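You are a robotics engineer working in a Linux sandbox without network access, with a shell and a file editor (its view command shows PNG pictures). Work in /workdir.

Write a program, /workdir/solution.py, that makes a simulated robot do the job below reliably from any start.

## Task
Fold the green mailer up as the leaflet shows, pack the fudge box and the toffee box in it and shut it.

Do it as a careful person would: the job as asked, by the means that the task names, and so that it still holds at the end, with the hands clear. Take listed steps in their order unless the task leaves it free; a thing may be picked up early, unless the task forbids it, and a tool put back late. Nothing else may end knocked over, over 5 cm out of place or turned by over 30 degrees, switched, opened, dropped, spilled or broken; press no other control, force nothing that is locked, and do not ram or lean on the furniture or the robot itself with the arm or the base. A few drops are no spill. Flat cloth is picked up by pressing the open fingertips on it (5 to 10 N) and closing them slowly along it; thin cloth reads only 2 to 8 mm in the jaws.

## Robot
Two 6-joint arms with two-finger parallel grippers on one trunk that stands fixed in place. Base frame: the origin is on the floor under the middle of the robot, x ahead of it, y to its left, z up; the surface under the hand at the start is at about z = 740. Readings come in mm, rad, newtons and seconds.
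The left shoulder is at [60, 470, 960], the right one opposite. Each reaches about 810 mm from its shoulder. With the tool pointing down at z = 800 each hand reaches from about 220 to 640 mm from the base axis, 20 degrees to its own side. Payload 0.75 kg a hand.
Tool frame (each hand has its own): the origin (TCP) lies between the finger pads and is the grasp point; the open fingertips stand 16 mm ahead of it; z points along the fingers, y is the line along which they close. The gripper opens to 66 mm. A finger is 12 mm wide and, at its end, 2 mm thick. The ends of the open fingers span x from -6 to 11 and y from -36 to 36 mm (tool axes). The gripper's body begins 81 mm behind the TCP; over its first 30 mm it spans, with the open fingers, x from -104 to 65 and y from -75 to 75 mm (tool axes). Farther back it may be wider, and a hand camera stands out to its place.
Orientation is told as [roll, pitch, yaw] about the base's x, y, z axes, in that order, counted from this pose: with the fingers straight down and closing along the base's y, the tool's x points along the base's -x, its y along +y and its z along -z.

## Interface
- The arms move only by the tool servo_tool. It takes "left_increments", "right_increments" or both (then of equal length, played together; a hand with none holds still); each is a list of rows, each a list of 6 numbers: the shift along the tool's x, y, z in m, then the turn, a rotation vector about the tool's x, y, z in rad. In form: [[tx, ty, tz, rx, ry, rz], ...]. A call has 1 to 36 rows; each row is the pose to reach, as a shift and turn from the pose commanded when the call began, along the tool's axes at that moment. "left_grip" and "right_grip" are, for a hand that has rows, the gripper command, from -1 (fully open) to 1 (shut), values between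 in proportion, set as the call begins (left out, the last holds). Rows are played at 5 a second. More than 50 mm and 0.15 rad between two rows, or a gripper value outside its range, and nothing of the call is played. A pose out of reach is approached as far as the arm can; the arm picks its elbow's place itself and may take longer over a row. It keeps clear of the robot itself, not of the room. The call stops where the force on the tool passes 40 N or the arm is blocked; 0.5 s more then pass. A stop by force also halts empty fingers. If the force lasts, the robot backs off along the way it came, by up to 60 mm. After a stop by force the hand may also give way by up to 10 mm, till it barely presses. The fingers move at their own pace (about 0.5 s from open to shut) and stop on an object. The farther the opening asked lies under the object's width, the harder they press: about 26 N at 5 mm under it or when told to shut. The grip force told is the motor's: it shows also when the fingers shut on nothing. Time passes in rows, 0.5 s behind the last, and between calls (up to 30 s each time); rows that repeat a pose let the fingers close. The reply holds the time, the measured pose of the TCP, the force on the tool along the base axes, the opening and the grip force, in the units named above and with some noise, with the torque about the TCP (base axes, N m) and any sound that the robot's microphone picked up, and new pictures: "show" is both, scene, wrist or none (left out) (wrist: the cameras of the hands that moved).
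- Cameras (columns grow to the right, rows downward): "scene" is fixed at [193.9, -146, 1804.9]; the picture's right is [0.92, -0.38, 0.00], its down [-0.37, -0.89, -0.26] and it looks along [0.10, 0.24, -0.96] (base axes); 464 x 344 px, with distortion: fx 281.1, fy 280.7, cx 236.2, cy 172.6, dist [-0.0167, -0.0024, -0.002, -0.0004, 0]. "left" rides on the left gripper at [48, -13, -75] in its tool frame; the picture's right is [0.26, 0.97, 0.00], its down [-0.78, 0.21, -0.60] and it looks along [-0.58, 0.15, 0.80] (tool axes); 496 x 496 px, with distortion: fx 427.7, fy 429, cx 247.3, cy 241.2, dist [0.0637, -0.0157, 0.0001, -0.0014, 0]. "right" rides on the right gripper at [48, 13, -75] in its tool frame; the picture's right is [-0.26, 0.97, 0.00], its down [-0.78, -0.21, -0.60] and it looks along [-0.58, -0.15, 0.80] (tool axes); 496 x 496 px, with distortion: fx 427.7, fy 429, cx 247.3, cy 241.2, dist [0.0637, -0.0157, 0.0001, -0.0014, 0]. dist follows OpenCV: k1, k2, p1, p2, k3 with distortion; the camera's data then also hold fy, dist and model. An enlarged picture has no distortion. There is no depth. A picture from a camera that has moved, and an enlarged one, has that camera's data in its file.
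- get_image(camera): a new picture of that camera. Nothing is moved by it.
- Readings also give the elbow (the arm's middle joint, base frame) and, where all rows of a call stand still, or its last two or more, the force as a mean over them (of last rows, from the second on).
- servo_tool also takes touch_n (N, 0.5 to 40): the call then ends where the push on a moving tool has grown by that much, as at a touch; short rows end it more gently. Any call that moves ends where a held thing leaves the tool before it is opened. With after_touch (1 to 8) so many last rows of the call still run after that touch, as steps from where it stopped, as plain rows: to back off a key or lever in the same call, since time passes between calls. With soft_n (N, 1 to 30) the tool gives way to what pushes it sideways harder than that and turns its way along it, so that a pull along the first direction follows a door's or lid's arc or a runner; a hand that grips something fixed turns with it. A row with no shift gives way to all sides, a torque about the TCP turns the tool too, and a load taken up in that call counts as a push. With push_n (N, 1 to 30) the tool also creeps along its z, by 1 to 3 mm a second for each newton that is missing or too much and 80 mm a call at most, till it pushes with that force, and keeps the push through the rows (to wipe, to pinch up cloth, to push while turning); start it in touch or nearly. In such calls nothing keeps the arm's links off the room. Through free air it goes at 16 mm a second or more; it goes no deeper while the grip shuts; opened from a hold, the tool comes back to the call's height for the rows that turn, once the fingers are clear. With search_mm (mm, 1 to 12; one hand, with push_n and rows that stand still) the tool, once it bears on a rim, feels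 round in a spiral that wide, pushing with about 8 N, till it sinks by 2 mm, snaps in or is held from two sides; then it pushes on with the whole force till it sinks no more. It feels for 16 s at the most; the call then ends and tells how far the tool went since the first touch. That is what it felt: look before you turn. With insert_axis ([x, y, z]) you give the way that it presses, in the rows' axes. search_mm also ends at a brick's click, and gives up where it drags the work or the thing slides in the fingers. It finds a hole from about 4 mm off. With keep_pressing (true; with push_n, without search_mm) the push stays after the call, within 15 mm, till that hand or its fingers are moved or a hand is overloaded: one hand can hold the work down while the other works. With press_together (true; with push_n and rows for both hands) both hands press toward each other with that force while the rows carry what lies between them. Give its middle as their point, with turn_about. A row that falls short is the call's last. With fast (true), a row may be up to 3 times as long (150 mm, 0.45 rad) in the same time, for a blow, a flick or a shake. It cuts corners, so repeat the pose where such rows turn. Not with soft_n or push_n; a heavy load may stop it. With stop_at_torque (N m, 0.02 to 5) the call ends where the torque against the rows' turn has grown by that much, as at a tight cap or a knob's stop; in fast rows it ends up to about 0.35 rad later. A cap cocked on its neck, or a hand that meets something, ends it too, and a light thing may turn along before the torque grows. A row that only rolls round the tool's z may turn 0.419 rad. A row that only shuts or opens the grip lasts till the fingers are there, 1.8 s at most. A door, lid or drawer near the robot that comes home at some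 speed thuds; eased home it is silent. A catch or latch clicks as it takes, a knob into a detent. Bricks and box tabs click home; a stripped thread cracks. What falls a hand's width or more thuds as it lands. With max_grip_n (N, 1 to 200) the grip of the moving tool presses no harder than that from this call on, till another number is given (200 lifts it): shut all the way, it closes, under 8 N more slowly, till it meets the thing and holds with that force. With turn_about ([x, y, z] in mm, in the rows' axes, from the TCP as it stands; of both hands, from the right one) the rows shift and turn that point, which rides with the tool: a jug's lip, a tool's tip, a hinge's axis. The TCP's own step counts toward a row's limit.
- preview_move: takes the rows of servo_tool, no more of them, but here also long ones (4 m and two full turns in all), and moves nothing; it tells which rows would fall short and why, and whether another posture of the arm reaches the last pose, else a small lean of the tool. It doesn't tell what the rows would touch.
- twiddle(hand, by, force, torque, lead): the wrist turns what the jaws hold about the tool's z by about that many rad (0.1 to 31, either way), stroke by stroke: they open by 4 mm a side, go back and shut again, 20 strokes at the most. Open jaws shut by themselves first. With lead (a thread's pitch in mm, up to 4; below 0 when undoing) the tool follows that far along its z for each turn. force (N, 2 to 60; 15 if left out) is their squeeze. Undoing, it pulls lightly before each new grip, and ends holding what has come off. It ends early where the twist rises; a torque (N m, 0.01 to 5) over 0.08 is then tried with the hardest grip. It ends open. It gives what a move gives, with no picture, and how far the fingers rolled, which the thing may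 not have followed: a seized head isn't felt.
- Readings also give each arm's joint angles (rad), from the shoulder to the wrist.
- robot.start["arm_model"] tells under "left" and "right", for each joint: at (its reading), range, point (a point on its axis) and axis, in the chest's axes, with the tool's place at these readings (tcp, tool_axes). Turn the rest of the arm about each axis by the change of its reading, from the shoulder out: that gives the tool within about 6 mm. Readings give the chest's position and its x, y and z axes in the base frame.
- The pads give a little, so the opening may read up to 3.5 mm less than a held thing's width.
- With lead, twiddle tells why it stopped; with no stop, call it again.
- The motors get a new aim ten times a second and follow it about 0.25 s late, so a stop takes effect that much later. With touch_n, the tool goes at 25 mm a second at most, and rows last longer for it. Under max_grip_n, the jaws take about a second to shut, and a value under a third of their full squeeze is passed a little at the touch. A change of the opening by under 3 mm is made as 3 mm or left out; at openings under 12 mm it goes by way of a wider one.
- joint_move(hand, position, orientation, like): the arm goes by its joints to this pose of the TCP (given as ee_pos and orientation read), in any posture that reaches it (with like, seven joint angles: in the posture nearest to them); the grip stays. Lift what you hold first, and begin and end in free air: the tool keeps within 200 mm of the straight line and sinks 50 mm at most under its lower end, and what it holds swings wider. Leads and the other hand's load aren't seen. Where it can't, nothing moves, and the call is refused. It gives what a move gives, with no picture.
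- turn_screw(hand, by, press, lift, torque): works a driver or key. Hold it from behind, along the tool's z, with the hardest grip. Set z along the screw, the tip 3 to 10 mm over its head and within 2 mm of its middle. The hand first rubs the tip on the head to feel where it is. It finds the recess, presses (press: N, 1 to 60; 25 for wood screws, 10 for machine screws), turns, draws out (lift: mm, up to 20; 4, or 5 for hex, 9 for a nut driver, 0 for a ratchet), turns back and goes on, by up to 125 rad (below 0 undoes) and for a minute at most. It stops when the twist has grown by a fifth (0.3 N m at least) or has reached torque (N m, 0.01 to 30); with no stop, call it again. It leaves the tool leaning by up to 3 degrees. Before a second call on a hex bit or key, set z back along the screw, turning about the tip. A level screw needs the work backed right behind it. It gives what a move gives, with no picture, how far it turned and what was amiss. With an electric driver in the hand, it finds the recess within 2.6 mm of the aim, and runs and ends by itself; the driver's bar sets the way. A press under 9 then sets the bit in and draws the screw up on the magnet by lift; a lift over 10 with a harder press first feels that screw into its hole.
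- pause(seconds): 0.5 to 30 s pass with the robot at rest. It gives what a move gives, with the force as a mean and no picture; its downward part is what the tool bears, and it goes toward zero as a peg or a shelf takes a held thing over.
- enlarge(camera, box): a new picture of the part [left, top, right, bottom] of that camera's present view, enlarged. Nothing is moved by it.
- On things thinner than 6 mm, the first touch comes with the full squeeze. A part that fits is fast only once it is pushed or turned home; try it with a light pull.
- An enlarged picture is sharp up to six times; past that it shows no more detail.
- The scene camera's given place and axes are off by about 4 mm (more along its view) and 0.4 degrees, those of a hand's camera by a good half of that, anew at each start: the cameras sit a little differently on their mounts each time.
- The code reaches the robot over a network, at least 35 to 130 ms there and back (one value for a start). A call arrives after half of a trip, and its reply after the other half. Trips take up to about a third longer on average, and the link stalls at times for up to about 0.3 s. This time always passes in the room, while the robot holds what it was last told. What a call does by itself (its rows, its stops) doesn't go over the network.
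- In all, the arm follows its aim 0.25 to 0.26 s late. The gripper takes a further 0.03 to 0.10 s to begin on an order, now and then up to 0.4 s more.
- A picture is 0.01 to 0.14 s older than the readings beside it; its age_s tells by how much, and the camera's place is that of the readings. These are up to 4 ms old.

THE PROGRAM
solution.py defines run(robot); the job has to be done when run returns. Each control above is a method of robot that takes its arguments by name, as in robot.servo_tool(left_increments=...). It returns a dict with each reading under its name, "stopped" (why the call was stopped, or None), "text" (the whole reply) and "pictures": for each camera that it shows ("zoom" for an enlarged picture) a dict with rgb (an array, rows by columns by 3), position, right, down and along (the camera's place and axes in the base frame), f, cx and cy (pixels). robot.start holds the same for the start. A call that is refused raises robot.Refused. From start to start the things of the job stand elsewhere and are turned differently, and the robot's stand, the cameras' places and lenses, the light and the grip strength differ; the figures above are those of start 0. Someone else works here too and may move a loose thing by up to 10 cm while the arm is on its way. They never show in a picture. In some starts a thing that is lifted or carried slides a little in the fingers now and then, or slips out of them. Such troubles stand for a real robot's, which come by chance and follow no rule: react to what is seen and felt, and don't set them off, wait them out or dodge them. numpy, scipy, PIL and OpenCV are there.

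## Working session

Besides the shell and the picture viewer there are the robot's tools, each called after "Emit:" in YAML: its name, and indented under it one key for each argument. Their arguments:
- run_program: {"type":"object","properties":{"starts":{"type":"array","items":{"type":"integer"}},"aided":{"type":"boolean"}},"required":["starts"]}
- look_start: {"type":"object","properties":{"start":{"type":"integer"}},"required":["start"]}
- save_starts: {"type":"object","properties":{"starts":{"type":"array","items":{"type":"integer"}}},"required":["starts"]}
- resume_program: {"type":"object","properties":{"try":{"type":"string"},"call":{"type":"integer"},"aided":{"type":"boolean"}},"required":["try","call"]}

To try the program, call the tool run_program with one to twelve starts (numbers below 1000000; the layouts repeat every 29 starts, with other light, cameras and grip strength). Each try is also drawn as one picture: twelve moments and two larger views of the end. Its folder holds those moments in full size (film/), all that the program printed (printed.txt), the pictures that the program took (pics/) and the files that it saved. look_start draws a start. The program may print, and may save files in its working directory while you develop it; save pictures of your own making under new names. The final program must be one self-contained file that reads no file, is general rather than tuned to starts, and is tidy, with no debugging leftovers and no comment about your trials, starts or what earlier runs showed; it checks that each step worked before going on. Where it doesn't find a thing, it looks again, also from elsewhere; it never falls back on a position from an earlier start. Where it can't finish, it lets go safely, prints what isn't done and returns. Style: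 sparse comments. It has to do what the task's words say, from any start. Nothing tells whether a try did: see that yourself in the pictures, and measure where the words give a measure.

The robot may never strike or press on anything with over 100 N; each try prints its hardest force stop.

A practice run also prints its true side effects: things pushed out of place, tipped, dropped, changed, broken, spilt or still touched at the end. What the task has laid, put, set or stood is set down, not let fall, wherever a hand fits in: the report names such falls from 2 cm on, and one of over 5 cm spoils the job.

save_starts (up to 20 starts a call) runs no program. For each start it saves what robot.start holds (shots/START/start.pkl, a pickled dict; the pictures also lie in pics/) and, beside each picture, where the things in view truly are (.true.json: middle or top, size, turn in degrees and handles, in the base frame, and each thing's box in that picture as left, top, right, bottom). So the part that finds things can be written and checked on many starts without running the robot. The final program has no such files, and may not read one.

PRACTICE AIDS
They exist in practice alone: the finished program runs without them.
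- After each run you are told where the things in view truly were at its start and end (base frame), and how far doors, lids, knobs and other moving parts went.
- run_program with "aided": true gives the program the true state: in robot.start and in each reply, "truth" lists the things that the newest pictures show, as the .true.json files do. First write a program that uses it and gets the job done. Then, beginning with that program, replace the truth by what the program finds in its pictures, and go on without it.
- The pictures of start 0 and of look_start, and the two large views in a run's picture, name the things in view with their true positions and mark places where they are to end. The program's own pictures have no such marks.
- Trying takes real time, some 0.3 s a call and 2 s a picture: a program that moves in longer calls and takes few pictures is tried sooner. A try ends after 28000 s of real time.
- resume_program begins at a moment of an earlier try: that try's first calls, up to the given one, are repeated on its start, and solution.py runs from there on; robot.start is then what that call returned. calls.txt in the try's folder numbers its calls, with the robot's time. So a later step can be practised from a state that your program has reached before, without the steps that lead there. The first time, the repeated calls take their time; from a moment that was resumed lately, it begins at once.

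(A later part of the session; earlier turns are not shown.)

Emit:
run_program:
  starts: [1,2,10,15,18,0,4,6,7,8,9,11]
  aided: true

```text
start 1: the program ran to its end; ended at 997 s after 552 calls; force stops 0; side effects: none; picture: runs/072_start1/film.png
truly, at the start (base frame, mm): green mailer middle [368.0, 219.0, 741.0], turned -66.0 degrees; fudge box middle [397.0, 548.0, 751.0], turned 36.0 degrees; green mailer inside top [371.0, 221.0, 743.0], turned -66.0 degrees; toffee box middle [373.0, -232.0, 750.0], turned 169.0 degrees; green mailer right front ear middle [331.0, 56.0, 741.0], turned to -0.0 degrees (shut 90.0, open 0.0); green mailer right outer wall middle [425.0, 89.0, 741.0], turned to 0.0 degrees (shut 90.0, open 0.0); green mailer front wall middle [275.0, 179.0, 741.0], turned to 0.0 degrees (shut 90.0, open 0.0); green mailer right wall top middle [441.0, 54.0, 741.0], turned to 0.0 degrees (shut 90.0, open 0.0); green mailer right inner wall middle [456.0, 20.0, 741.0], turned to 0.0 degrees (shut 90.0, open 0.0); green mailer left back ear middle [404.0, 383.0, 741.0], turned to 0.0 degrees (shut 90.0, open 0.0); green mailer left wall top middle [295.0, 385.0, 741.0], turned to 0.0 degrees (shut 90.0, open 0.0); green mailer left inner wall middle [279.0, 419.0, 741.0], turned to 0.0 degrees (shut 90.0, open 0.0); green mailer left outer wall middle [310.0, 350.0, 741.0], turned to 0.0 degrees (shut 90.0, open 0.0); green mailer left lid wing middle [502.0, 413.0, 741.0], turned to 0.0 degrees (shut 90.0, open 0.0); green mailer right back ear middle [513.0, 136.0, 741.0], turned to 0.0 degrees (shut 90.0, open 0.0); green mailer back wall middle [460.0, 260.0, 741.0], turned to -0.0 degrees (shut 90.0, open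 0.0)
truly, at the end (base frame, mm): green mailer middle [416.0, -36.0, 741.0], turned -116.0 degrees; fudge box middle [397.0, 548.0, 751.0], turned 36.0 degrees; green mailer inside top [419.0, -38.0, 743.0], turned -116.0 degrees; toffee box middle [385.0, -446.0, 750.0], turned 180.0 degrees; green mailer right lid wing middle [445.0, -188.0, 871.0], turned to 0.1 degrees (shut 90.0, open 0.0); green mailer right wall top middle [369.0, -130.0, 811.0], turned to 87.0 degrees (shut 90.0, open 0.0); green mailer right back ear middle [402.0, -146.0, 775.0], turned to 89.6 degrees (shut 90.0, open 0.0); green mailer right outer wall middle [368.0, -133.0, 776.0], turned to 89.6 degrees (shut 90.0, open 0.0); green mailer right inner wall middle [371.0, -127.0, 777.0], turned to 92.4 degrees (shut 90.0, open 0.0); green mailer left wall top middle [462.0, 58.0, 811.0], turned to 85.1 degrees (shut 90.0, open 0.0); green mailer left outer wall middle [464.0, 61.0, 776.0], turned to 89.6 degrees (shut 90.0, open 0.0); green mailer left inner wall middle [461.0, 55.0, 777.0], turned to 94.3 degrees (shut 90.0, open 0.0); green mailer lid middle [499.0, -77.0, 870.0], turned to -23.3 degrees (shut 90.0, open 0.0); green mailer tuck flap middle [515.0, -85.0, 959.0], turned to 40.3 degrees (shut 90.0, open 0.0); green mailer front wall middle [356.0, -6.0, 776.0], turned to 89.4 degrees (shut 90.0, open 0.0); green mailer back wall middle [476.0, -66.0, 776.0], turned to 89.5 degrees (shut 90.0, open 0.0)
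truly, parts that move: green mailer right front ear turns from 90 (shut) to 0 (open) degrees: -0 at the start, -24.7 to 148 on the way, 89.6 at the end; green mailer right outer wall turns from 90 (shut) to 0 (open) degrees: 0 at the start, 0 to 90.3 on the way, 89.6 at the end; green mailer front wall turns from 90 (shut) to 0 (open) degrees: 0 at the start, -0.1 to 145.4 on the way, 89.4 at the end; green mailer right wall top turns from 90 (shut) to 0 (open) degrees: 0 at the start, 0 to 99.4 on the way, 87 at the end; green mailer right inner wall turns from 90 (shut) to 0 (open) degrees: 0 at the start, 0 to 104.4 on the way, 92.4 at the end; green mailer left back ear turns from 90 (shut) to 0 (open) degrees: 0 at the start, -30.7 to 144.2 on the way, 89.6 at the end; green mailer left wall top turns from 90 (shut) to 0 (open) degrees: 0 at the start, 0 to 105.8 on the way, 85.1 at the end; green mailer left inner wall turns from 90 (shut) to 0 (open) degrees: 0 at the start, 0 to 109.6 on the way, 94.3 at the end
gave up at the tuck flap

start 2: the program ran to its end; ended at 1069 s after 550 calls; force stops 0; side effects: none; picture: runs/072_start2/film.png
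truly, at the start (base frame, mm): green mailer middle [235.0, 51.0, 741.0], turned -83.0 degrees; fudge box middle [277.0, 442.0, 751.0], turned 49.0 degrees; green mailer inside top [239.0, 51.0, 743.0], turned -83.0 degrees; toffee box middle [271.0, -287.0, 750.0], turned 92.0 degrees; green mailer right back ear middle [351.0, -71.0, 741.0], turned to 0.0 degrees (shut 90.0, open 0.0); green mailer left lid wing middle [420.0, 198.0, 741.0], turned to 0.0 degrees (shut 90.0, open 0.0); green mailer right lid wing middle [450.0, -46.0, 741.0], turned to 0.0 degrees (shut 90.0, open 0.0); green mailer back wall middle [336.0, 63.0, 741.0], turned to -0.0 degrees (shut 90.0, open 0.0); green mailer right outer wall middle [253.0, -91.0, 741.0], turned to 0.0 degrees (shut 90.0, open 0.0); green mailer right wall top middle [257.0, -129.0, 741.0], turned to 0.0 degrees (shut 90.0, open 0.0); green mailer lid middle [434.0, 76.0, 741.0], turned to 0.0 degrees (shut 90.0, open 0.0); green mailer right inner wall middle [262.0, -166.0, 741.0], turned to 0.0 degrees (shut 90.0, open 0.0); green mailer left back ear middle [318.0, 197.0, 741.0], turned to 0.0 degrees (shut 90.0, open 0.0); green mailer tuck flap middle [529.0, 87.0, 741.0], turned to -0.0 degrees (shut 90.0, open 0.0); green mailer right front ear middle [153.0, -95.0, 741.0], turned to -0.0 degrees (shut 90.0, open 0.0); mailer leaflet middle [751.0, 162.0, 873.0], turned -101.0 degrees
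truly, at the end (base frame, mm): green mailer middle [394.0, 4.0, 741.0], turned -93.0 degrees; green mailer right wall top middle [388.0, -101.0, 811.0], turned to 86.5 degrees (shut 90.0, open 0.0); green mailer left wall top middle [401.0, 109.0, 811.0], turned to 80.5 degrees (shut 90.0, open 0.0); green mailer right outer wall middle [388.0, -104.0, 776.0], turned to 89.6 degrees (shut 90.0, open 0.0); green mailer left outer wall middle [401.0, 112.0, 776.0], turned to 89.7 degrees (shut 90.0, open 0.0); green mailer right inner wall middle [388.0, -97.0, 777.0], turned to 92.9 degrees (shut 90.0, open 0.0); green mailer left inner wall middle [400.0, 105.0, 778.0], turned to 98.8 degrees (shut 90.0, open 0.0); green mailer left lid wing middle [400.0, 99.0, 782.0], turned to 94.3 degrees (shut 90.0, open 0.0); green mailer lid middle [394.0, 4.0, 808.0], turned to 90.9 degrees (shut 90.0, open 0.0); green mailer front wall middle [327.0, 8.0, 776.0], turned to 89.2 degrees (shut 90.0, open 0.0); green mailer tuck flap middle [330.0, 8.0, 775.0], turned to 88.7 degrees (shut 90.0, open 0.0); green mailer back wall middle [460.0, 0.0, 776.0], turned to 91.1 degrees (shut 90.0, open 0.0); mailer leaflet middle [751.0, 162.0, 873.0], turned -101.0 degrees
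truly, parts that move: green mailer right back ear turns from 90 (shut) to 0 (open) degrees: 0 at the start, -12.5 to 143.5 on the way, 89.6 at the end; green mailer left lid wing turns from 90 (shut) to 0 (open) degrees: 0 at the start, -11.4 to 158.4 on the way, 94.3 at the end; green mailer right lid wing turns from 90 (shut) to 0 (open) degrees: 0 at the start, 0 to 157.9 on the way, 94 at the end; green mailer back wall turns from 90 (shut) to 0 (open) degrees: -0 at the start, -0 to 116.5 on the way, 91.1 at the end; green mailer right outer wall turns from 90 (shut) to 0 (open) degrees: 0 at the start, 0 to 90.3 on the way, 89.6 at the end; green mailer right wall top turns from 90 (shut) to 0 (open) degrees: 0 at the start, 0 to 99.8 on the way, 86.5 at the end; green mailer lid turns from 90 (shut) to 0 (open) degrees: 0 at the start, -49.8 to 90.9 on the way, 90.9 at the end; green mailer right inner wall turns from 90 (shut) to 0 (open) degrees: 0 at the start, 0 to 99 on the way, 92.9 at the end
done

start 10: the program ran to its end; ended at 1080 s after 554 calls; force stops 0; side effects: none; picture: runs/072_start10/film.png
truly, at the start (base frame, mm): green mailer middle [295.0, -59.0, 741.0], turned -71.0 degrees; fudge box middle [364.0, 382.0, 751.0], turned -110.0 degrees; green mailer inside top [298.0, -57.0, 743.0], turned -71.0 degrees; toffee box middle [330.0, -391.0, 750.0], turned 97.0 degrees; green mailer left back ear middle [345.0, 101.0, 741.0], turned to 0.0 degrees (shut 90.0, open 0.0); green mailer left outer wall middle [248.0, 77.0, 741.0], turned to 0.0 degrees (shut 90.0, open 0.0); green mailer left lid wing middle [445.0, 123.0, 741.0], turned to 0.0 degrees (shut 90.0, open 0.0); green mailer left wall top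 middle [236.0, 112.0, 741.0], turned to 0.0 degrees (shut 90.0, open 0.0); green mailer back wall middle [390.0, -26.0, 741.0], turned to -0.0 degrees (shut 90.0, open 0.0); green mailer left inner wall middle [223.0, 148.0, 741.0], turned to 0.0 degrees (shut 90.0, open 0.0); green mailer lid middle [484.0, 7.0, 741.0], turned to 0.0 degrees (shut 90.0, open 0.0); green mailer right wall top middle [354.0, -230.0, 741.0], turned to 0.0 degrees (shut 90.0, open 0.0); green mailer right outer wall middle [341.0, -194.0, 741.0], turned to 0.0 degrees (shut 90.0, open 0.0); green mailer left front ear middle [156.0, 36.0, 741.0], turned to -0.0 degrees (shut 90.0, open 0.0); green mailer right inner wall middle [366.0, -265.0, 741.0], turned to 0.0 degrees (shut 90.0, open 0.0); green mailer right back ear middle [433.0, -154.0, 741.0], turned to 0.0 degrees (shut 90.0, open 0.0)
truly, at the end (base frame, mm): green mailer middle [398.0, 8.0, 741.0], turned -91.0 degrees; green mailer left wall top middle [400.0, 113.0, 811.0], turned to 81.6 degrees (shut 90.0, open 0.0); green mailer right wall top middle [397.0, -97.0, 811.0], turned to 89.5 degrees (shut 90.0, open 0.0); green mailer left outer wall middle [400.0, 116.0, 776.0], turned to 89.7 degrees (shut 90.0, open 0.0); green mailer left inner wall middle [400.0, 109.0, 777.0], turned to 97.8 degrees (shut 90.0, open 0.0); green mailer left lid wing middle [400.0, 103.0, 782.0], turned to 93.1 degrees (shut 90.0, open 0.0); green mailer right outer wall middle [397.0, -101.0, 776.0], turned to 89.6 degrees (shut 90.0, open 0.0); green mailer right front ear middle [360.0, -97.0, 775.0], turned to 89.6 degrees (shut 90.0, open 0.0); green mailer right inner wall middle [397.0, -94.0, 777.0], turned to 89.9 degrees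 (shut 90.0, open 0.0); green mailer right lid wing middle [397.0, -87.0, 782.0], turned to 94.0 degrees (shut 90.0, open 0.0); green mailer lid middle [399.0, 8.0, 808.0], turned to 90.9 degrees (shut 90.0, open 0.0); green mailer front wall middle [331.0, 9.0, 776.0], turned to 89.2 degrees (shut 90.0, open 0.0); green mailer tuck flap middle [334.0, 9.0, 775.0], turned to 88.7 degrees (shut 90.0, open 0.0); green mailer back wall middle [464.0, 7.0, 776.0], turned to 91.1 degrees (shut 90.0, open 0.0)
truly, parts that move: green mailer left back ear turns from 90 (shut) to 0 (open) degrees: 0 at the start, -28.1 to 141.3 on the way, 89.6 at the end; green mailer left outer wall turns from 90 (shut) to 0 (open) degrees: 0 at the start, 0 to 90 on the way, 89.7 at the end; green mailer left lid wing turns from 90 (shut) to 0 (open) degrees: 0 at the start, -9.8 to 157 on the way, 93.1 at the end; green mailer left wall top turns from 90 (shut) to 0 (open) degrees: 0 at the start, 0 to 100.4 on the way, 81.6 at the end; green mailer back wall turns from 90 (shut) to 0 (open) degrees: -0 at the start, -0 to 114.6 on the way, 91.1 at the end; green mailer left inner wall turns from 90 (shut) to 0 (open) degrees: 0 at the start, 0 to 108.8 on the way, 97.8 at the end; green mailer lid turns from 90 (shut) to 0 (open) degrees: 0 at the start, -51.9 to 90.9 on the way, 90.9 at the end; green mailer right wall top turns from 90 (shut) to 0 (open) degrees: 0 at the start, 0 to 101.7 on the way, 89.5 at the end
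done

start 15: the program ran to its end; ended at 1071 s after 547 calls; force stops 0; side effects: none; picture: runs/072_start15/film.png
truly, at the start (base frame, mm): green mailer middle [296.0, -104.0, 741.0], turned -68.0 degrees; fudge box middle [388.0, 326.0, 751.0], turned -117.0 degrees; green mailer inside top [300.0, -102.0, 743.0], turned -68.0 degrees; toffee box middle [436.0, -494.0, 750.0], turned 154.0 degrees; green mailer left outer wall middle [244.0, 29.0, 741.0], turned to 0.0 degrees (shut 90.0, open 0.0); green mailer left back ear middle [340.0, 58.0, 741.0], turned to 0.0 degrees (shut 90.0, open 0.0); green mailer left wall top middle [230.0, 64.0, 741.0], turned to 0.0 degrees (shut 90.0, open 0.0); green mailer right inner wall middle [376.0, -307.0, 741.0], turned to 0.0 degrees (shut 90.0, open 0.0); green mailer left inner wall middle [216.0, 99.0, 741.0], turned to 0.0 degrees (shut 90.0, open 0.0); green mailer right wall top middle [363.0, -272.0, 741.0], turned to 0.0 degrees (shut 90.0, open 0.0); green mailer right outer wall middle [349.0, -237.0, 741.0], turned to 0.0 degrees (shut 90.0, open 0.0); green mailer back wall middle [391.0, -67.0, 741.0], turned to -0.0 degrees (shut 90.0, open 0.0); green mailer left front ear middle [154.0, -15.0, 741.0], turned to -0.0 degrees (shut 90.0, open 0.0); green mailer left lid wing middle [439.0, 85.0, 741.0], turned to 0.0 degrees (shut 90.0, open 0.0); green mailer right back ear middle [439.0, -193.0, 741.0], turned to 0.0 degrees (shut 90.0, open 0.0); green mailer right front ear middle [253.0, -266.0, 741.0], turned to -0.0 degrees (shut 90.0, open 0.0)
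truly, at the end (base frame, mm): green mailer middle [400.0, 6.0, 741.0], turned -91.0 degrees; green mailer left wall top middle [402.0, 111.0, 811.0], turned to 85.7 degrees (shut 90.0, open 0.0); green mailer right wall top middle [397.0, -99.0, 811.0], turned to 90.1 degrees (shut 90.0, open 0.0); green mailer left front ear middle [365.0, 112.0, 775.0], turned to 89.6 degrees (shut 90.0, open 0.0); green mailer left outer wall middle [402.0, 115.0, 776.0], turned to 89.6 degrees (shut 90.0, open 0.0); green mailer left inner wall middle [402.0, 107.0, 777.0], turned to 93.7 degrees (shut 90.0, open 0.0); green mailer left lid wing middle [402.0, 101.0, 782.0], turned to 94.0 degrees (shut 90.0, open 0.0); green mailer right outer wall middle [397.0, -102.0, 776.0], turned to 89.6 degrees (shut 90.0, open 0.0); green mailer right inner wall middle [397.0, -95.0, 776.0], turned to 89.3 degrees (shut 90.0, open 0.0); green mailer right lid wing middle [398.0, -90.0, 782.0], turned to 92.7 degrees (shut 90.0, open 0.0); green mailer lid middle [400.0, 6.0, 808.0], turned to 90.9 degrees (shut 90.0, open 0.0); green mailer front wall middle [333.0, 8.0, 776.0], turned to 89.2 degrees (shut 90.0, open 0.0); green mailer tuck flap middle [336.0, 7.0, 775.0], turned to 88.7 degrees (shut 90.0, open 0.0); green mailer back wall middle [465.0, 5.0, 776.0], turned to 91.1 degrees (shut 90.0, open 0.0)
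truly, parts that move: green mailer left outer wall turns from 90 (shut) to 0 (open) degrees: 0 at the start, -0.3 to 90.4 on the way, 89.6 at the end; green mailer left back ear turns from 90 (shut) to 0 (open) degrees: 0 at the start, -27.1 to 143.3 on the way, 89.6 at the end; green mailer left wall top turns from 90 (shut) to 0 (open) degrees: 0 at the start, 0 to 100.4 on the way, 85.7 at the end; green mailer right inner wall turns from 90 (shut) to 0 (open) degrees: 0 at the start, 0 to 110.5 on the way, 89.3 at the end; green mailer left inner wall turns from 90 (shut) to 0 (open) degrees: 0 at the start, 0 to 104.2 on the way, 93.7 at the end; green mailer right wall top turns from 90 (shut) to 0 (open) degrees: 0 at the start, 0 to 103.2 on the way, 90.1 at the end; green mailer right outer wall turns from 90 (shut) to 0 (open) degrees: 0 at the start, 0 to 90.3 on the way, 89.6 at the end; green mailer back wall turns from 90 (shut) to 0 (open) degrees: -0 at the start, -0 to 114.8 on the way, 91.1 at the end
done

start 18: the program ran to its end; ended at 1149 s after 578 calls; force stops 0; side effects: none; picture: runs/072_start18/film.png
truly, at the start (base frame, mm): green mailer middle [344.0, -173.0, 741.0], turned -119.0 degrees; fudge box middle [378.0, 340.0, 751.0], turned -25.0 degrees; green mailer inside top [347.0, -175.0, 743.0], turned -119.0 degrees; toffee box middle [402.0, -476.0, 750.0], turned 59.0 degrees; green mailer right back ear middle [365.0, -340.0, 741.0], turned to 0.0 degrees (shut 90.0, open 0.0); green mailer right wall top middle [255.0, -331.0, 741.0], turned to 0.0 degrees (shut 90.0, open 0.0); green mailer right lid wing middle [459.0, -379.0, 741.0], turned to 0.0 degrees (shut 90.0, open 0.0); green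 mailer right outer wall middle [274.0, -298.0, 741.0], turned to 0.0 degrees (shut 90.0, open 0.0); green mailer right inner wall middle [237.0, -363.0, 741.0], turned to 0.0 degrees (shut 90.0, open 0.0); green mailer back wall middle [432.0, -223.0, 741.0], turned to -0.0 degrees (shut 90.0, open 0.0); green mailer left front ear middle [323.0, -7.0, 741.0], turned to -0.0 degrees (shut 90.0, open 0.0); green mailer lid middle [519.0, -271.0, 741.0], turned to 0.0 degrees (shut 90.0, open 0.0); green mailer right front ear middle [191.0, -242.0, 741.0], turned to -0.0 degrees (shut 90.0, open 0.0); green mailer front wall middle [256.0, -124.0, 741.0], turned to 0.0 degrees (shut 90.0, open 0.0); green mailer left outer wall middle [414.0, -48.0, 741.0], turned to 0.0 degrees (shut 90.0, open 0.0); green mailer left wall top middle [432.0, -15.0, 741.0], turned to 0.0 degrees (shut 90.0, open 0.0)
truly, at the end (base frame, mm): green mailer middle [394.0, 15.0, 741.0], turned -91.0 degrees; green mailer left wall top middle [397.0, 120.0, 811.0], turned to 84.7 degrees (shut 90.0, open 0.0); green mailer right wall top middle [392.0, -91.0, 810.0], turned to 92.4 degrees (shut 90.0, open 0.0); green mailer left outer wall middle [397.0, 123.0, 776.0], turned to 89.6 degrees (shut 90.0, open 0.0); green mailer left inner wall middle [397.0, 116.0, 777.0], turned to 94.7 degrees (shut 90.0, open 0.0); green mailer left lid wing middle [397.0, 111.0, 782.0], turned to 91.1 degrees (shut 90.0, open 0.0); green mailer right outer wall middle [392.0, -94.0, 776.0], turned to 89.6 degrees (shut 90.0, open 0.0); green mailer right front ear middle [355.0, -90.0, 775.0], turned to 89.6 degrees (shut 90.0, open 0.0); green mailer right inner wall middle [392.0, -87.0, 776.0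], turned to 87.0 degrees (shut 90.0, open 0.0); green mailer right lid wing middle [392.0, -81.0, 782.0], turned to 93.3 degrees (shut 90.0, open 0.0); green mailer lid middle [395.0, 15.0, 808.0], turned to 90.9 degrees (shut 90.0, open 0.0); green mailer front wall middle [327.0, 16.0, 776.0], turned to 89.2 degrees (shut 90.0, open 0.0); green mailer tuck flap middle [330.0, 16.0, 775.0], turned to 88.7 degrees (shut 90.0, open 0.0); green mailer back wall middle [460.0, 13.0, 776.0], turned to 91.1 degrees (shut 90.0, open 0.0)
truly, parts that move: green mailer right back ear turns from 90 (shut) to 0 (open) degrees: 0 at the start, -12.8 to 147.3 on the way, 89.6 at the end; green mailer right wall top turns from 90 (shut) to 0 (open) degrees: 0 at the start, 0 to 102.9 on the way, 92.4 at the end; green mailer right lid wing turns from 90 (shut) to 0 (open) degrees: 0 at the start, 0 to 156.9 on the way, 93.3 at the end; green mailer right outer wall turns from 90 (shut) to 0 (open) degrees: 0 at the start, 0 to 90.4 on the way, 89.6 at the end; green mailer right inner wall turns from 90 (shut) to 0 (open) degrees: 0 at the start, 0 to 110.5 on the way, 87 at the end; green mailer back wall turns from 90 (shut) to 0 (open) degrees: -0 at the start, -0 to 113.2 on the way, 91.1 at the end; green mailer left front ear turns from 90 (shut) to 0 (open) degrees: -0 at the start, -21.8 to 147.3 on the way, 89.6 at the end; green mailer lid turns from 90 (shut) to 0 (open) degrees: 0 at the start, -53.3 to 90.9 on the way, 90.9 at the end
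done

start 0: the program ran to its end; ended at 1143 s after 581 calls; force stops 0; side effects: none; picture: runs/072_start0/film.png
truly, at the start (base frame, mm): green mailer middle [302.0, 195.0, 741.0], turned -84.0 degrees; fudge box middle [382.0, 495.0, 751.0], turned 18.0 degrees; green mailer inside top [306.0, 196.0, 743.0], turned -84.0 degrees; toffee box middle [359.0, -255.0, 750.0], turned -170.0 degrees; green mailer left inner wall middle [280.0, 412.0, 741.0], turned to 0.0 degrees (shut 90.0, open 0.0); green mailer right wall top middle [320.0, 15.0, 741.0], turned to 0.0 degrees (shut 90.0, open 0.0); green mailer right inner wall middle [324.0, -22.0, 741.0], turned to 0.0 degrees (shut 90.0, open 0.0); green mailer left wall top middle [284.0, 375.0, 741.0], turned to 0.0 degrees (shut 90.0, open 0.0); green mailer right outer wall middle [317.0, 53.0, 741.0], turned to 0.0 degrees (shut 90.0, open 0.0); green mailer left back ear middle [388.0, 340.0, 741.0], turned to 0.0 degrees (shut 90.0, open 0.0); green mailer right back ear middle [415.0, 71.0, 741.0], turned to 0.0 degrees (shut 90.0, open 0.0); green mailer left outer wall middle [288.0, 338.0, 741.0], turned to 0.0 degrees (shut 90.0, open 0.0); green mailer right front ear middle [217.0, 51.0, 741.0], turned to -0.0 degrees (shut 90.0, open 0.0); green mailer left lid wing middle [491.0, 338.0, 741.0], turned to 0.0 degrees (shut 90.0, open 0.0); green mailer right lid wing middle [515.0, 93.0, 741.0], turned to 0.0 degrees (shut 90.0, open 0.0); green mailer left front ear middle [190.0, 320.0, 741.0], turned to -0.0 degrees (shut 90.0, open 0.0)
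truly, at the end (base frame, mm): green mailer middle [390.0, 8.0, 741.0], turned -96.0 degrees; green mailer left wall top middle [400.0, 113.0, 810.0], turned to 93.6 degrees (shut 90.0, open 0.0); green mailer right wall top middle [379.0, -96.0, 811.0], turned to 85.6 degrees (shut 90.0, open 0.0); green mailer left outer wall middle [401.0, 116.0, 776.0], turned to 89.6 degrees (shut 90.0, open 0.0); green mailer right outer wall middle [379.0, -100.0, 776.0], turned to 89.6 degrees (shut 90.0, open 0.0); green mailer left lid wing middle [400.0, 104.0, 782.0], turned to 91.6 degrees (shut 90.0, open 0.0); green mailer left inner wall middle [400.0, 109.0, 776.0], turned to 85.8 degrees (shut 90.0, open 0.0); green mailer right inner wall middle [380.0, -93.0, 777.0], turned to 93.8 degrees (shut 90.0, open 0.0); green mailer right lid wing middle [380.0, -89.0, 782.0], turned to 89.3 degrees (shut 90.0, open 0.0); green mailer right front ear middle [343.0, -93.0, 775.0], turned to 89.6 degrees (shut 90.0, open 0.0); green mailer lid middle [390.0, 8.0, 808.0], turned to 90.9 degrees (shut 90.0, open 0.0); green mailer front wall middle [323.0, 15.0, 776.0], turned to 89.2 degrees (shut 90.0, open 0.0); green mailer tuck flap middle [326.0, 15.0, 775.0], turned to 88.7 degrees (shut 90.0, open 0.0); green mailer back wall middle [455.0, 2.0, 776.0], turned to 91.1 degrees (shut 90.0, open 0.0)
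truly, parts that move: green mailer left inner wall turns from 90 (shut) to 0 (open) degrees: 0 at the start, 0 to 109.2 on the way, 85.8 at the end; green mailer right wall top turns from 90 (shut) to 0 (open) degrees: 0 at the start, 0 to 99.8 on the way, 85.6 at the end; green mailer right inner wall turns from 90 (shut) to 0 (open) degrees: 0 at the start, 0 to 105.1 on the way, 93.8 at the end; green mailer left wall top turns from 90 (shut) to 0 (open) degrees: 0 at the start, 0 to 106.8 on the way, 93.6 at the end; green mailer right outer wall turns from 90 (shut) to 0 (open) degrees: 0 at the start, 0 to 90.3 on the way, 89.6 at the end; green mailer left back ear turns from 90 (shut) to 0 (open) degrees: 0 at the start, -28.4 to 142.5 on the way, 89.6 at the end; green mailer right back ear turns from 90 (shut) to 0 (open) degrees: 0 at the start, -13.4 to 142.7 on the way, 89.6 at the end; green mailer left outer wall turns from 90 (shut) to 0 (open) degrees: 0 at the start, -0.1 to 90.3 on the way, 89.6 at the end
done

start 4: the program ran to its end; ended at 1072 s after 548 calls; force stops 0; side effects: none; picture: runs/072_start4/film.png
truly, at the start (base frame, mm): green mailer middle [366.0, 144.0, 741.0], turned -69.0 degrees; fudge box middle [427.0, 391.0, 751.0], turned 7.0 degrees; green mailer inside top [370.0, 146.0, 743.0], turned -69.0 degrees; toffee box middle [373.0, -355.0, 750.0], turned 71.0 degrees; green mailer right front ear middle [322.0, -18.0, 741.0], turned to -0.0 degrees (shut 90.0, open 0.0); green mailer right wall top middle [432.0, -24.0, 741.0], turned to 0.0 degrees (shut 90.0, open 0.0); green mailer right outer wall middle [418.0, 11.0, 741.0], turned to 0.0 degrees (shut 90.0, open 0.0); green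 mailer right inner wall middle [445.0, -59.0, 741.0], turned to 0.0 degrees (shut 90.0, open 0.0); green mailer left back ear middle [410.0, 306.0, 741.0], turned to 0.0 degrees (shut 90.0, open 0.0); green mailer left wall top middle [300.0, 313.0, 741.0], turned to 0.0 degrees (shut 90.0, open 0.0); green mailer left outer wall middle [314.0, 277.0, 741.0], turned to 0.0 degrees (shut 90.0, open 0.0); green mailer left inner wall middle [287.0, 347.0, 741.0], turned to 0.0 degrees (shut 90.0, open 0.0); green mailer front wall middle [272.0, 108.0, 741.0], turned to 0.0 degrees (shut 90.0, open 0.0); green mailer right back ear middle [508.0, 55.0, 741.0], turned to 0.0 degrees (shut 90.0, open 0.0); green mailer left lid wing middle [509.0, 332.0, 741.0], turned to 0.0 degrees (shut 90.0, open 0.0); green mailer left front ear middle [224.0, 234.0, 741.0], turned to -0.0 degrees (shut 90.0, open 0.0)
truly, at the end (base frame, mm): green mailer middle [395.0, -2.0, 741.0], turned -92.0 degrees; green mailer right wall top middle [392.0, -107.0, 811.0], turned to 82.1 degrees (shut 90.0, open 0.0); green mailer left wall top middle [398.0, 103.0, 811.0], turned to 84.5 degrees (shut 90.0, open 0.0); green mailer left outer wall middle [398.0, 107.0, 776.0], turned to 89.6 degrees (shut 90.0, open 0.0); green mailer right outer wall middle [392.0, -110.0, 776.0], turned to 89.7 degrees (shut 90.0, open 0.0); green mailer left inner wall middle [398.0, 99.0, 777.0], turned to 94.8 degrees (shut 90.0, open 0.0); green mailer right inner wall middle [392.0, -103.0, 777.0], turned to 97.2 degrees (shut 90.0, open 0.0); green mailer right lid wing middle [392.0, -99.0, 782.0], turned to 90.6 degrees (shut 90.0, open 0.0); green mailer left lid wing middle [398.0, 93.0,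 782.0], turned to 93.5 degrees (shut 90.0, open 0.0); green mailer lid middle [395.0, -2.0, 808.0], turned to 90.9 degrees (shut 90.0, open 0.0); green mailer front wall middle [328.0, 0.0, 776.0], turned to 89.2 degrees (shut 90.0, open 0.0); green mailer tuck flap middle [331.0, 0.0, 775.0], turned to 88.7 degrees (shut 90.0, open 0.0); green mailer back wall middle [461.0, -4.0, 776.0], turned to 91.1 degrees (shut 90.0, open 0.0)
truly, parts that move: green mailer right front ear turns from 90 (shut) to 0 (open) degrees: -0 at the start, -23.1 to 147.5 on the way, 89.6 at the end; green mailer right wall top turns from 90 (shut) to 0 (open) degrees: 0 at the start, 0 to 102.9 on the way, 82.1 at the end; green mailer right outer wall turns from 90 (shut) to 0 (open) degrees: 0 at the start, 0 to 90 on the way, 89.7 at the end; green mailer right inner wall turns from 90 (shut) to 0 (open) degrees: 0 at the start, 0 to 105.6 on the way, 97.2 at the end; green mailer left back ear turns from 90 (shut) to 0 (open) degrees: 0 at the start, -27.6 to 142.9 on the way, 89.6 at the end; green mailer left wall top turns from 90 (shut) to 0 (open) degrees: 0 at the start, 0 to 104.1 on the way, 84.5 at the end; green mailer left outer wall turns from 90 (shut) to 0 (open) degrees: 0 at the start, 0 to 90.1 on the way, 89.6 at the end; green mailer left inner wall turns from 90 (shut) to 0 (open) degrees: 0 at the start, 0 to 109.3 on the way, 94.8 at the end
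done

start 6: the program ran to its end; ended at 1097 s after 557 calls; force stops 0; side effects: none; picture: runs/072_start6/film.png
truly, at the start (base frame, mm): green mailer middle [283.0, -124.0, 741.0], turned -105.0 degrees; fudge box middle [380.0, 322.0, 751.0], turned 128.0 degrees; green mailer inside top [287.0, -125.0, 743.0], turned -105.0 degrees; toffee box middle [341.0, -426.0, 750.0], turned -58.0 degrees; green mailer right lid wing middle [447.0, -294.0, 741.0], turned to 0.0 degrees (shut 90.0, open 0.0); green mailer right back ear middle [345.0, -280.0, 741.0], turned to 0.0 degrees (shut 90.0, open 0.0); green mailer lid middle [477.0, -175.0, 741.0], turned to 0.0 degrees (shut 90.0, open 0.0); green mailer tuck flap middle [569.0, -199.0, 741.0], turned to -0.0 degrees (shut 90.0, open 0.0); green mailer left outer wall middle [319.0, 14.0, 741.0], turned to 0.0 degrees (shut 90.0, open 0.0); green mailer back wall middle [381.0, -150.0, 741.0], turned to -0.0 degrees (shut 90.0, open 0.0); green mailer left wall top middle [329.0, 51.0, 741.0], turned to 0.0 degrees (shut 90.0, open 0.0); green mailer left front ear middle [221.0, 32.0, 741.0], turned to -0.0 degrees (shut 90.0, open 0.0); green mailer left inner wall middle [338.0, 87.0, 741.0], turned to 0.0 degrees (shut 90.0, open 0.0); green mailer left back ear middle [414.0, -19.0, 741.0], turned to 0.0 degrees (shut 90.0, open 0.0); green mailer right outer wall middle [247.0, -262.0, 741.0], turned to 0.0 degrees (shut 90.0, open 0.0); green mailer right wall top middle [237.0, -299.0, 741.0], turned to 0.0 degrees (shut 90.0, open 0.0)
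truly, at the end (base frame, mm): green mailer middle [401.0, 8.0, 741.0], turned -92.0 degrees; green mailer left wall top middle [404.0, 113.0, 811.0], turned to 88.3 degrees (shut 90.0, open 0.0); green mailer right wall top middle [398.0, -97.0, 811.0], turned to 86.7 degrees (shut 90.0, open 0.0); green mailer left outer wall middle [404.0, 117.0, 776.0], turned to 89.6 degrees (shut 90.0, open 0.0); green mailer right outer wall middle [398.0, -100.0, 776.0], turned to 89.6 degrees (shut 90.0, open 0.0); green mailer left inner wall middle [404.0, 110.0, 777.0], turned to 91.1 degrees (shut 90.0, open 0.0); green mailer left lid wing middle [404.0, 105.0, 782.0], turned to 90.5 degrees (shut 90.0, open 0.0); green mailer right inner wall middle [399.0, -93.0, 777.0], turned to 92.7 degrees (shut 90.0, open 0.0); green mailer right lid wing middle [399.0, -87.0, 782.0], turned to 93.3 degrees (shut 90.0, open 0.0); green mailer lid middle [402.0, 8.0, 808.0], turned to 90.9 degrees (shut 90.0, open 0.0); green mailer front wall middle [334.0, 10.0, 776.0], turned to 89.2 degrees (shut 90.0, open 0.0); green mailer tuck flap middle [337.0, 10.0, 775.0], turned to 88.7 degrees (shut 90.0, open 0.0); green mailer back wall middle [467.0, 6.0, 776.0], turned to 91.1 degrees (shut 90.0, open 0.0)
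truly, parts that move: green mailer right lid wing turns from 90 (shut) to 0 (open) degrees: 0 at the start, 0 to 156.7 on the way, 93.3 at the end; green mailer right back ear turns from 90 (shut) to 0 (open) degrees: 0 at the start, -12.6 to 145 on the way, 89.6 at the end; green mailer lid turns from 90 (shut) to 0 (open) degrees: 0 at the start, -51.8 to 90.9 on the way, 90.9 at the end; green mailer tuck flap turns from 90 (shut) to 0 (open) degrees: -0 at the start, -0 to 129.7 on the way, 88.7 at the end; green mailer left outer wall turns from 90 (shut) to 0 (open) degrees: 0 at the start, -0.3 to 90 on the way, 89.6 at the end; green mailer back wall turns from 90 (shut) to 0 (open) degrees: -0 at the start, -0 to 114.2 on the way, 91.1 at the end; green mailer left wall top turns from 90 (shut) to 0 (open) degrees: 0 at the start, 0 to 102.8 on the way, 88.3 at the end; green mailer left front ear turns from 90 (shut) to 0 (open) degrees: -0 at the start, -17.8 to 147.2 on the way, 89.6 at the end
done

start 7: the program ran to its end; ended at 1106 s after 565 calls; force stops 0; side effects: none; picture: runs/072_start7/film.png
truly, at the start (base frame, mm): green mailer middle [291.0, -87.0, 741.0], turned -57.0 degrees; fudge box middle [352.0, 307.0, 751.0], turned 127.0 degrees; green mailer inside top [294.0, -85.0, 743.0], turned -57.0 degrees; toffee box middle [355.0, -395.0, 750.0], turned -116.0 degrees; green mailer right inner wall middle [409.0, -271.0, 741.0], turned to 0.0 degrees (shut 90.0, open 0.0); green mailer right wall top middle [389.0, -240.0, 741.0], turned to 0.0 degrees (shut 90.0, open 0.0); green mailer right outer wall middle [368.0, -208.0, 741.0], turned to 0.0 degrees (shut 90.0, open 0.0); green mailer left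 back ear middle [302.0, 80.0, 741.0], turned to 0.0 degrees (shut 90.0, open 0.0); green mailer right front ear middle [280.0, -255.0, 741.0], turned to -0.0 degrees (shut 90.0, open 0.0); green mailer left outer wall middle [214.0, 33.0, 741.0], turned to 0.0 degrees (shut 90.0, open 0.0); green mailer left wall top middle [193.0, 65.0, 741.0], turned to 0.0 degrees (shut 90.0, open 0.0); green mailer back wall middle [376.0, -33.0, 741.0], turned to -0.0 degrees (shut 90.0, open 0.0); green mailer right back ear middle [448.0, -147.0, 741.0], turned to 0.0 degrees (shut 90.0, open 0.0); green mailer left inner wall middle [173.0, 96.0, 741.0], turned to 0.0 degrees (shut 90.0, open 0.0); green mailer left lid wing middle [394.0, 125.0, 741.0], turned to 0.0 degrees (shut 90.0, open 0.0); green mailer lid middle [460.0, 21.0, 741.0], turned to 0.0 degrees (shut 90.0, open 0.0)
truly, at the end (base frame, mm): green mailer middle [400.0, 1.0, 741.0], turned -92.0 degrees; green mailer right wall top middle [396.0, -105.0, 811.0], turned to 86.6 degrees (shut 90.0, open 0.0); green mailer left wall top middle [405.0, 106.0, 811.0], turned to 81.2 degrees (shut 90.0, open 0.0); green mailer left front ear middle [368.0, 107.0, 775.0], turned to 89.6 degrees (shut 90.0, open 0.0); green mailer right outer wall middle [396.0, -108.0, 776.0], turned to 89.6 degrees (shut 90.0, open 0.0); green mailer left outer wall middle [405.0, 109.0, 776.0], turned to 89.7 degrees (shut 90.0, open 0.0); green mailer right inner wall middle [396.0, -101.0, 777.0], turned to 92.8 degrees (shut 90.0, open 0.0); green mailer right lid wing middle [396.0, -95.0, 782.0], turned to 92.9 degrees (shut 90.0, open 0.0); green mailer left inner wall middle [404.0, 102.0, 778.0], turned to 98.2 degrees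 (shut 90.0, open 0.0); green mailer left lid wing middle [404.0, 96.0, 782.0], turned to 93.5 degrees (shut 90.0, open 0.0); green mailer lid middle [400.0, 1.0, 808.0], turned to 90.9 degrees (shut 90.0, open 0.0); green mailer front wall middle [333.0, 3.0, 776.0], turned to 89.2 degrees (shut 90.0, open 0.0); green mailer tuck flap middle [336.0, 3.0, 775.0], turned to 88.7 degrees (shut 90.0, open 0.0); green mailer back wall middle [466.0, -2.0, 776.0], turned to 91.1 degrees (shut 90.0, open 0.0)
truly, parts that move: green mailer right inner wall turns from 90 (shut) to 0 (open) degrees: 0 at the start, 0 to 110.3 on the way, 92.8 at the end; green mailer right wall top turns from 90 (shut) to 0 (open) degrees: 0 at the start, 0 to 105.9 on the way, 86.6 at the end; green mailer right outer wall turns from 90 (shut) to 0 (open) degrees: 0 at the start, 0 to 90.4 on the way, 89.6 at the end; green mailer left back ear turns from 90 (shut) to 0 (open) degrees: 0 at the start, -28.1 to 142.8 on the way, 89.6 at the end; green mailer right front ear turns from 90 (shut) to 0 (open) degrees: -0 at the start, -17.7 to 147.4 on the way, 89.6 at the end; green mailer left outer wall turns from 90 (shut) to 0 (open) degrees: 0 at the start, 0 to 89.9 on the way, 89.7 at the end; green mailer left wall top turns from 90 (shut) to 0 (open) degrees: 0 at the start, 0 to 100 on the way, 81.2 at the end; green mailer back wall turns from 90 (shut) to 0 (open) degrees: -0 at the start, -0 to 114.2 on the way, 91.1 at the end
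done

start 8: the program ran to its end; ended at 881 s after 475 calls; force stops 1, the hardest at 40 N; side effects: none; picture: runs/072_start8/film.png
truly, at the start (base frame, mm): green mailer middle [367.0, 125.0, 741.0], turned -62.0 degrees; fudge box middle [431.0, 474.0, 751.0], turned 80.0 degrees; green mailer inside top [371.0, 127.0, 743.0], turned -62.0 degrees; toffee box middle [434.0, -263.0, 750.0], turned -15.0 degrees; green mailer left back ear middle [392.0, 291.0, 741.0], turned to 0.0 degrees (shut 90.0, open 0.0); green mailer left wall top middle [282.0, 285.0, 741.0], turned to 0.0 degrees (shut 90.0, open 0.0); green mailer left outer wall middle [300.0, 252.0, 741.0], turned to 0.0 degrees (shut 90.0, open 0.0); green mailer left inner wall middle [265.0, 318.0, 741.0], turned to 0.0 degrees (shut 90.0, open 0.0); green mailer left lid wing middle [488.0, 328.0, 741.0], turned to 0.0 degrees (shut 90.0, open 0.0); green mailer back wall middle [457.0, 173.0, 741.0], turned to -0.0 degrees (shut 90.0, open 0.0); green mailer lid middle [544.0, 219.0, 741.0], turned to 0.0 degrees (shut 90.0, open 0.0); green mailer left front ear middle [216.0, 198.0, 741.0], turned to -0.0 degrees (shut 90.0, open 0.0); green mailer right front ear middle [342.0, -41.0, 741.0], turned to -0.0 degrees (shut 90.0, open 0.0); green mailer tuck flap middle [629.0, 264.0, 741.0], turned to -0.0 degrees (shut 90.0, open 0.0); green mailer front wall middle [278.0, 78.0, 741.0], turned to 0.0 degrees (shut 90.0, open 0.0); green mailer right outer wall middle [434.0, -1.0, 741.0], turned to 0.0 degrees (shut 90.0, open 0.0)
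truly, at the end (base frame, mm): green mailer middle [403.0, 21.0, 741.0], turned -94.0 degrees; fudge box middle [431.0, 474.0, 751.0], turned 80.0 degrees; green mailer inside top [407.0, 21.0, 743.0], turned -94.0 degrees; toffee box middle [391.0, -445.0, 750.0], turned 0.0 degrees; green mailer left lid wing middle [481.0, 139.0, 876.0], turned to 0.3 degrees (shut 90.0, open 0.0); green mailer left inner wall middle [417.0, 239.0, 743.0], turned to -0.0 degrees (shut 90.0, open 0.0); green mailer left wall top middle [415.0, 201.0, 742.0], turned to 0.2 degrees (shut 90.0, open 0.0); green mailer left front ear middle [373.0, 129.0, 776.0], turned to 87.2 degrees (shut 90.0, open 0.0); green mailer right lid wing middle [466.0, -106.0, 876.0], turned to 0.0 degrees (shut 90.0, open 0.0); green mailer left outer wall middle [412.0, 164.0, 742.0], turned to 0.6 degrees (shut 90.0, open 0.0); green mailer right wall top middle [397.0, -84.0, 811.0], turned to 86.1 degrees (shut 90.0, open 0.0); green mailer left back ear middle [447.0, 126.0, 776.0], turned to 85.0 degrees (shut 90.0, open 0.0); green mailer right outer wall middle [397.0, -87.0, 776.0], turned to 89.6 degrees (shut 90.0, open 0.0); green mailer right inner wall middle [397.0, -80.0, 777.0], turned to 93.3 degrees (shut 90.0, open 0.0); green mailer front wall middle [336.0, 25.0, 776.0], turned to 88.3 degrees (shut 90.0, open 0.0); green mailer lid middle [473.0, 17.0, 875.0], turned to 0.0 degrees (shut 90.0, open 0.0)
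truly, parts that move: green mailer left back ear turns from 90 (shut) to 0 (open) degrees: 0 at the start, -29.6 to 143.7 on the way, 85 at the end; green mailer left wall top turns from 90 (shut) to 0 (open) degrees: 0 at the start, 0 to 0.4 on the way, 0.2 at the end; green mailer left outer wall turns from 90 (shut) to 0 (open) degrees: 0 at the start, 0 to 1.2 on the way, 0.6 at the end; green mailer left inner wall turns from 90 (shut) to 0 (open) degrees: 0 at the start, 0 to 0 on the way, -0 at the end; green mailer left lid wing turns from 90 (shut) to 0 (open) degrees: 0 at the start, -10.5 to 65.2 on the way, 0.3 at the end; green mailer back wall turns from 90 (shut) to 0 (open) degrees: -0 at the start, -0 to 116.5 on the way, 88.4 at the end; green mailer lid turns from 90 (shut) to 0 (open) degrees: 0 at the start, -2.6 to 14.1 on the way, 0 at the end; green mailer left front ear turns from 90 (shut) to 0 (open) degrees: -0 at the start, -21.1 to 147.1 on the way, 87.2 at the end
gave up at the right side wall

start 9: the program ran to its end; ended at 1210 s after 628 calls; force stops 0; side effects: none; picture: runs/072_start9/film.png
truly, at the start (base frame, mm): green mailer middle [329.0, -77.0, 741.0], turned -130.0 degrees; fudge box middle [374.0, 345.0, 751.0], turned -173.0 degrees; green mailer inside top [332.0, -79.0, 743.0], turned -130.0 degrees; toffee box middle [322.0, -391.0, 750.0], turned 53.0 degrees; green mailer right back ear middle [320.0, -244.0, 741.0], turned to 0.0 degrees (shut 90.0, open 0.0); green mailer back wall middle [407.0, -141.0, 741.0], turned to -0.0 degrees (shut 90.0, open 0.0); green mailer right lid wing middle [406.0, -300.0, 741.0], turned to 0.0 degrees (shut 90.0, open 0.0); green mailer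 right outer wall middle [238.0, -187.0, 741.0], turned to 0.0 degrees (shut 90.0, open 0.0); green mailer lid middle [484.0, -205.0, 741.0], turned to 0.0 degrees (shut 90.0, open 0.0); green mailer right wall top middle [214.0, -216.0, 741.0], turned to 0.0 degrees (shut 90.0, open 0.0); green mailer left front ear middle [339.0, 91.0, 741.0], turned to -0.0 degrees (shut 90.0, open 0.0); green mailer right inner wall middle [190.0, -245.0, 741.0], turned to 0.0 degrees (shut 90.0, open 0.0); green mailer front wall middle [252.0, -12.0, 741.0], turned to 0.0 degrees (shut 90.0, open 0.0); green mailer left outer wall middle [421.0, 33.0, 741.0], turned to 0.0 degrees (shut 90.0, open 0.0); green mailer tuck flap middle [558.0, -266.0, 741.0], turned to -0.0 degrees (shut 90.0, open 0.0); green mailer right front ear middle [166.0, -117.0, 741.0], turned to -0.0 degrees (shut 90.0, open 0.0)
truly, at the end (base frame, mm): green mailer middle [398.0, 6.0, 741.0], turned -95.0 degrees; green mailer left wall top middle [408.0, 111.0, 811.0], turned to 88.4 degrees (shut 90.0, open 0.0); green mailer right wall top middle [389.0, -99.0, 811.0], turned to 85.5 degrees (shut 90.0, open 0.0); green mailer left outer wall middle [408.0, 114.0, 776.0], turned to 89.6 degrees (shut 90.0, open 0.0); green mailer left inner wall middle [407.0, 107.0, 777.0], turned to 91.0 degrees (shut 90.0, open 0.0); green mailer left lid wing middle [407.0, 101.0, 782.0], turned to 93.7 degrees (shut 90.0, open 0.0); green mailer right outer wall middle [388.0, -102.0, 776.0], turned to 89.6 degrees (shut 90.0, open 0.0); green mailer right inner wall middle [389.0, -95.0, 777.0], turned to 93.9 degrees (shut 90.0, open 0.0); green mailer right lid wing middle [390.0, -88.0, 782.0], turned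 to 94.3 degrees (shut 90.0, open 0.0); green mailer lid middle [398.0, 6.0, 808.0], turned to 90.9 degrees (shut 90.0, open 0.0); green mailer front wall middle [331.0, 12.0, 776.0], turned to 89.2 degrees (shut 90.0, open 0.0); green mailer tuck flap middle [334.0, 12.0, 775.0], turned to 88.7 degrees (shut 90.0, open 0.0); green mailer back wall middle [464.0, 0.0, 776.0], turned to 91.1 degrees (shut 90.0, open 0.0)
truly, parts that move: green mailer right back ear turns from 90 (shut) to 0 (open) degrees: 0 at the start, -12.9 to 145.4 on the way, 89.6 at the end; green mailer back wall turns from 90 (shut) to 0 (open) degrees: -0 at the start, -0 to 116 on the way, 91.1 at the end; green mailer right lid wing turns from 90 (shut) to 0 (open) degrees: 0 at the start, 0 to 158.6 on the way, 94.3 at the end; green mailer right outer wall turns from 90 (shut) to 0 (open) degrees: 0 at the start, 0 to 90.4 on the way, 89.6 at the end; green mailer lid turns from 90 (shut) to 0 (open) degrees: 0 at the start, -53.2 to 90.9 on the way, 90.9 at the end; green mailer right wall top turns from 90 (shut) to 0 (open) degrees: 0 at the start, 0 to 103.4 on the way, 85.5 at the end; green mailer left front ear turns from 90 (shut) to 0 (open) degrees: -0 at the start, -17.5 to 148.2 on the way, 89.6 at the end; green mailer right inner wall turns from 90 (shut) to 0 (open) degrees: 0 at the start, 0 to 110.7 on the way, 93.9 at the end
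done

start 11: the program ran to its end; ended at 1098 s after 546 calls; force stops 0; side effects: none; picture: runs/072_start11/film.png
truly, at the start (base frame, mm): green mailer middle [289.0, 27.0, 741.0], turned -94.0 degrees; fudge box middle [297.0, 384.0, 751.0], turned -43.0 degrees; green mailer inside top [293.0, 27.0, 743.0], turned -94.0 degrees; toffee box middle [280.0, -298.0, 750.0], turned 24.0 degrees; green mailer left inner wall middle [305.0, 245.0, 741.0], turned to 0.0 degrees (shut 90.0, open 0.0); green mailer left wall top middle [302.0, 207.0, 741.0], turned to 0.0 degrees (shut 90.0, open 0.0); green mailer left outer wall middle [299.0, 170.0, 741.0], turned to 0.0 degrees (shut 90.0, open 0.0); green mailer left back ear middle [398.0, 154.0, 741.0], turned to 0.0 degrees (shut 90.0, open 0.0); green mailer left front ear middle [199.0, 169.0, 741.0], turned to -0.0 degrees (shut 90.0, open 0.0); green mailer left lid wing middle [499.0, 135.0, 741.0], turned to 0.0 degrees (shut 90.0, open 0.0); green mailer right outer wall middle [278.0, -116.0, 741.0], turned to 0.0 degrees (shut 90.0, open 0.0); green mailer back wall middle [390.0, 20.0, 741.0], turned to -0.0 degrees (shut 90.0, open 0.0); green mailer right wall top middle [275.0, -153.0, 741.0], turned to 0.0 degrees (shut 90.0, open 0.0); green mailer right back ear middle [378.0, -115.0, 741.0], turned to 0.0 degrees (shut 90.0, open 0.0); green mailer right front ear middle [179.0, -100.0, 741.0], turned to -0.0 degrees (shut 90.0, open 0.0); green mailer front wall middle [188.0, 35.0, 741.0], turned to 0.0 degrees (shut 90.0, open 0.0)
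truly, at the end (base frame, mm): green mailer middle [401.0, -1.0, 741.0], turned -96.0 degrees; green mailer right wall top middle [389.0, -105.0, 811.0], turned to 85.3 degrees (shut 90.0, open 0.0); green mailer left wall top middle [412.0, 104.0, 810.0], turned to 92.0 degrees (shut 90.0, open 0.0); green mailer right outer wall middle [389.0, -108.0, 776.0], turned to 89.6 degrees (shut 90.0, open 0.0); green mailer right front ear middle [353.0, -101.0, 775.0], turned to 89.6 degrees (shut 90.0, open 0.0); green mailer right inner wall middle [390.0, -101.0, 777.0], turned to 94.1 degrees (shut 90.0, open 0.0); green mailer left outer wall middle [413.0, 107.0, 776.0], turned to 89.6 degrees (shut 90.0, open 0.0); green mailer right lid wing middle [390.0, -96.0, 782.0], turned to 93.3 degrees (shut 90.0, open 0.0); green mailer left inner wall middle [412.0, 100.0, 776.0], turned to 87.4 degrees (shut 90.0, open 0.0); green mailer left lid wing middle [411.0, 94.0, 782.0], turned to 94.2 degrees (shut 90.0, open 0.0); green mailer lid middle [401.0, -1.0, 808.0], turned to 90.9 degrees (shut 90.0, open 0.0); green mailer front wall middle [334.0, 7.0, 776.0], turned to 89.2 degrees (shut 90.0, open 0.0); green mailer tuck flap middle [337.0, 6.0, 775.0], turned to 88.7 degrees (shut 90.0, open 0.0); green mailer back wall middle [466.0, -8.0, 776.0], turned to 91.1 degrees (shut 90.0, open 0.0)
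truly, parts that move: green mailer left inner wall turns from 90 (shut) to 0 (open) degrees: 0 at the start, 0 to 109.6 on the way, 87.4 at the end; green mailer left wall top turns from 90 (shut) to 0 (open) degrees: 0 at the start, 0 to 102.9 on the way, 92 at the end; green mailer left outer wall turns from 90 (shut) to 0 (open) degrees: 0 at the start, 0 to 90.4 on the way, 89.6 at the end; green mailer left back ear turns from 90 (shut) to 0 (open) degrees: 0 at the start, -29.1 to 143 on the way, 89.6 at the end; green mailer left front ear turns from 90 (shut) to 0 (open) degrees: -0 at the start, -23.9 to 148 on the way, 89.6 at the end; green mailer left lid wing turns from 90 (shut) to 0 (open) degrees: 0 at the start, -11.7 to 158.1 on the way, 94.2 at the end; green mailer right outer wall turns from 90 (shut) to 0 (open) degrees: 0 at the start, 0 to 90.3 on the way, 89.6 at the end; green mailer back wall turns from 90 (shut) to 0 (open) degrees: -0 at the start, -0 to 115.5 on the way, 91.1 at the end
done
```

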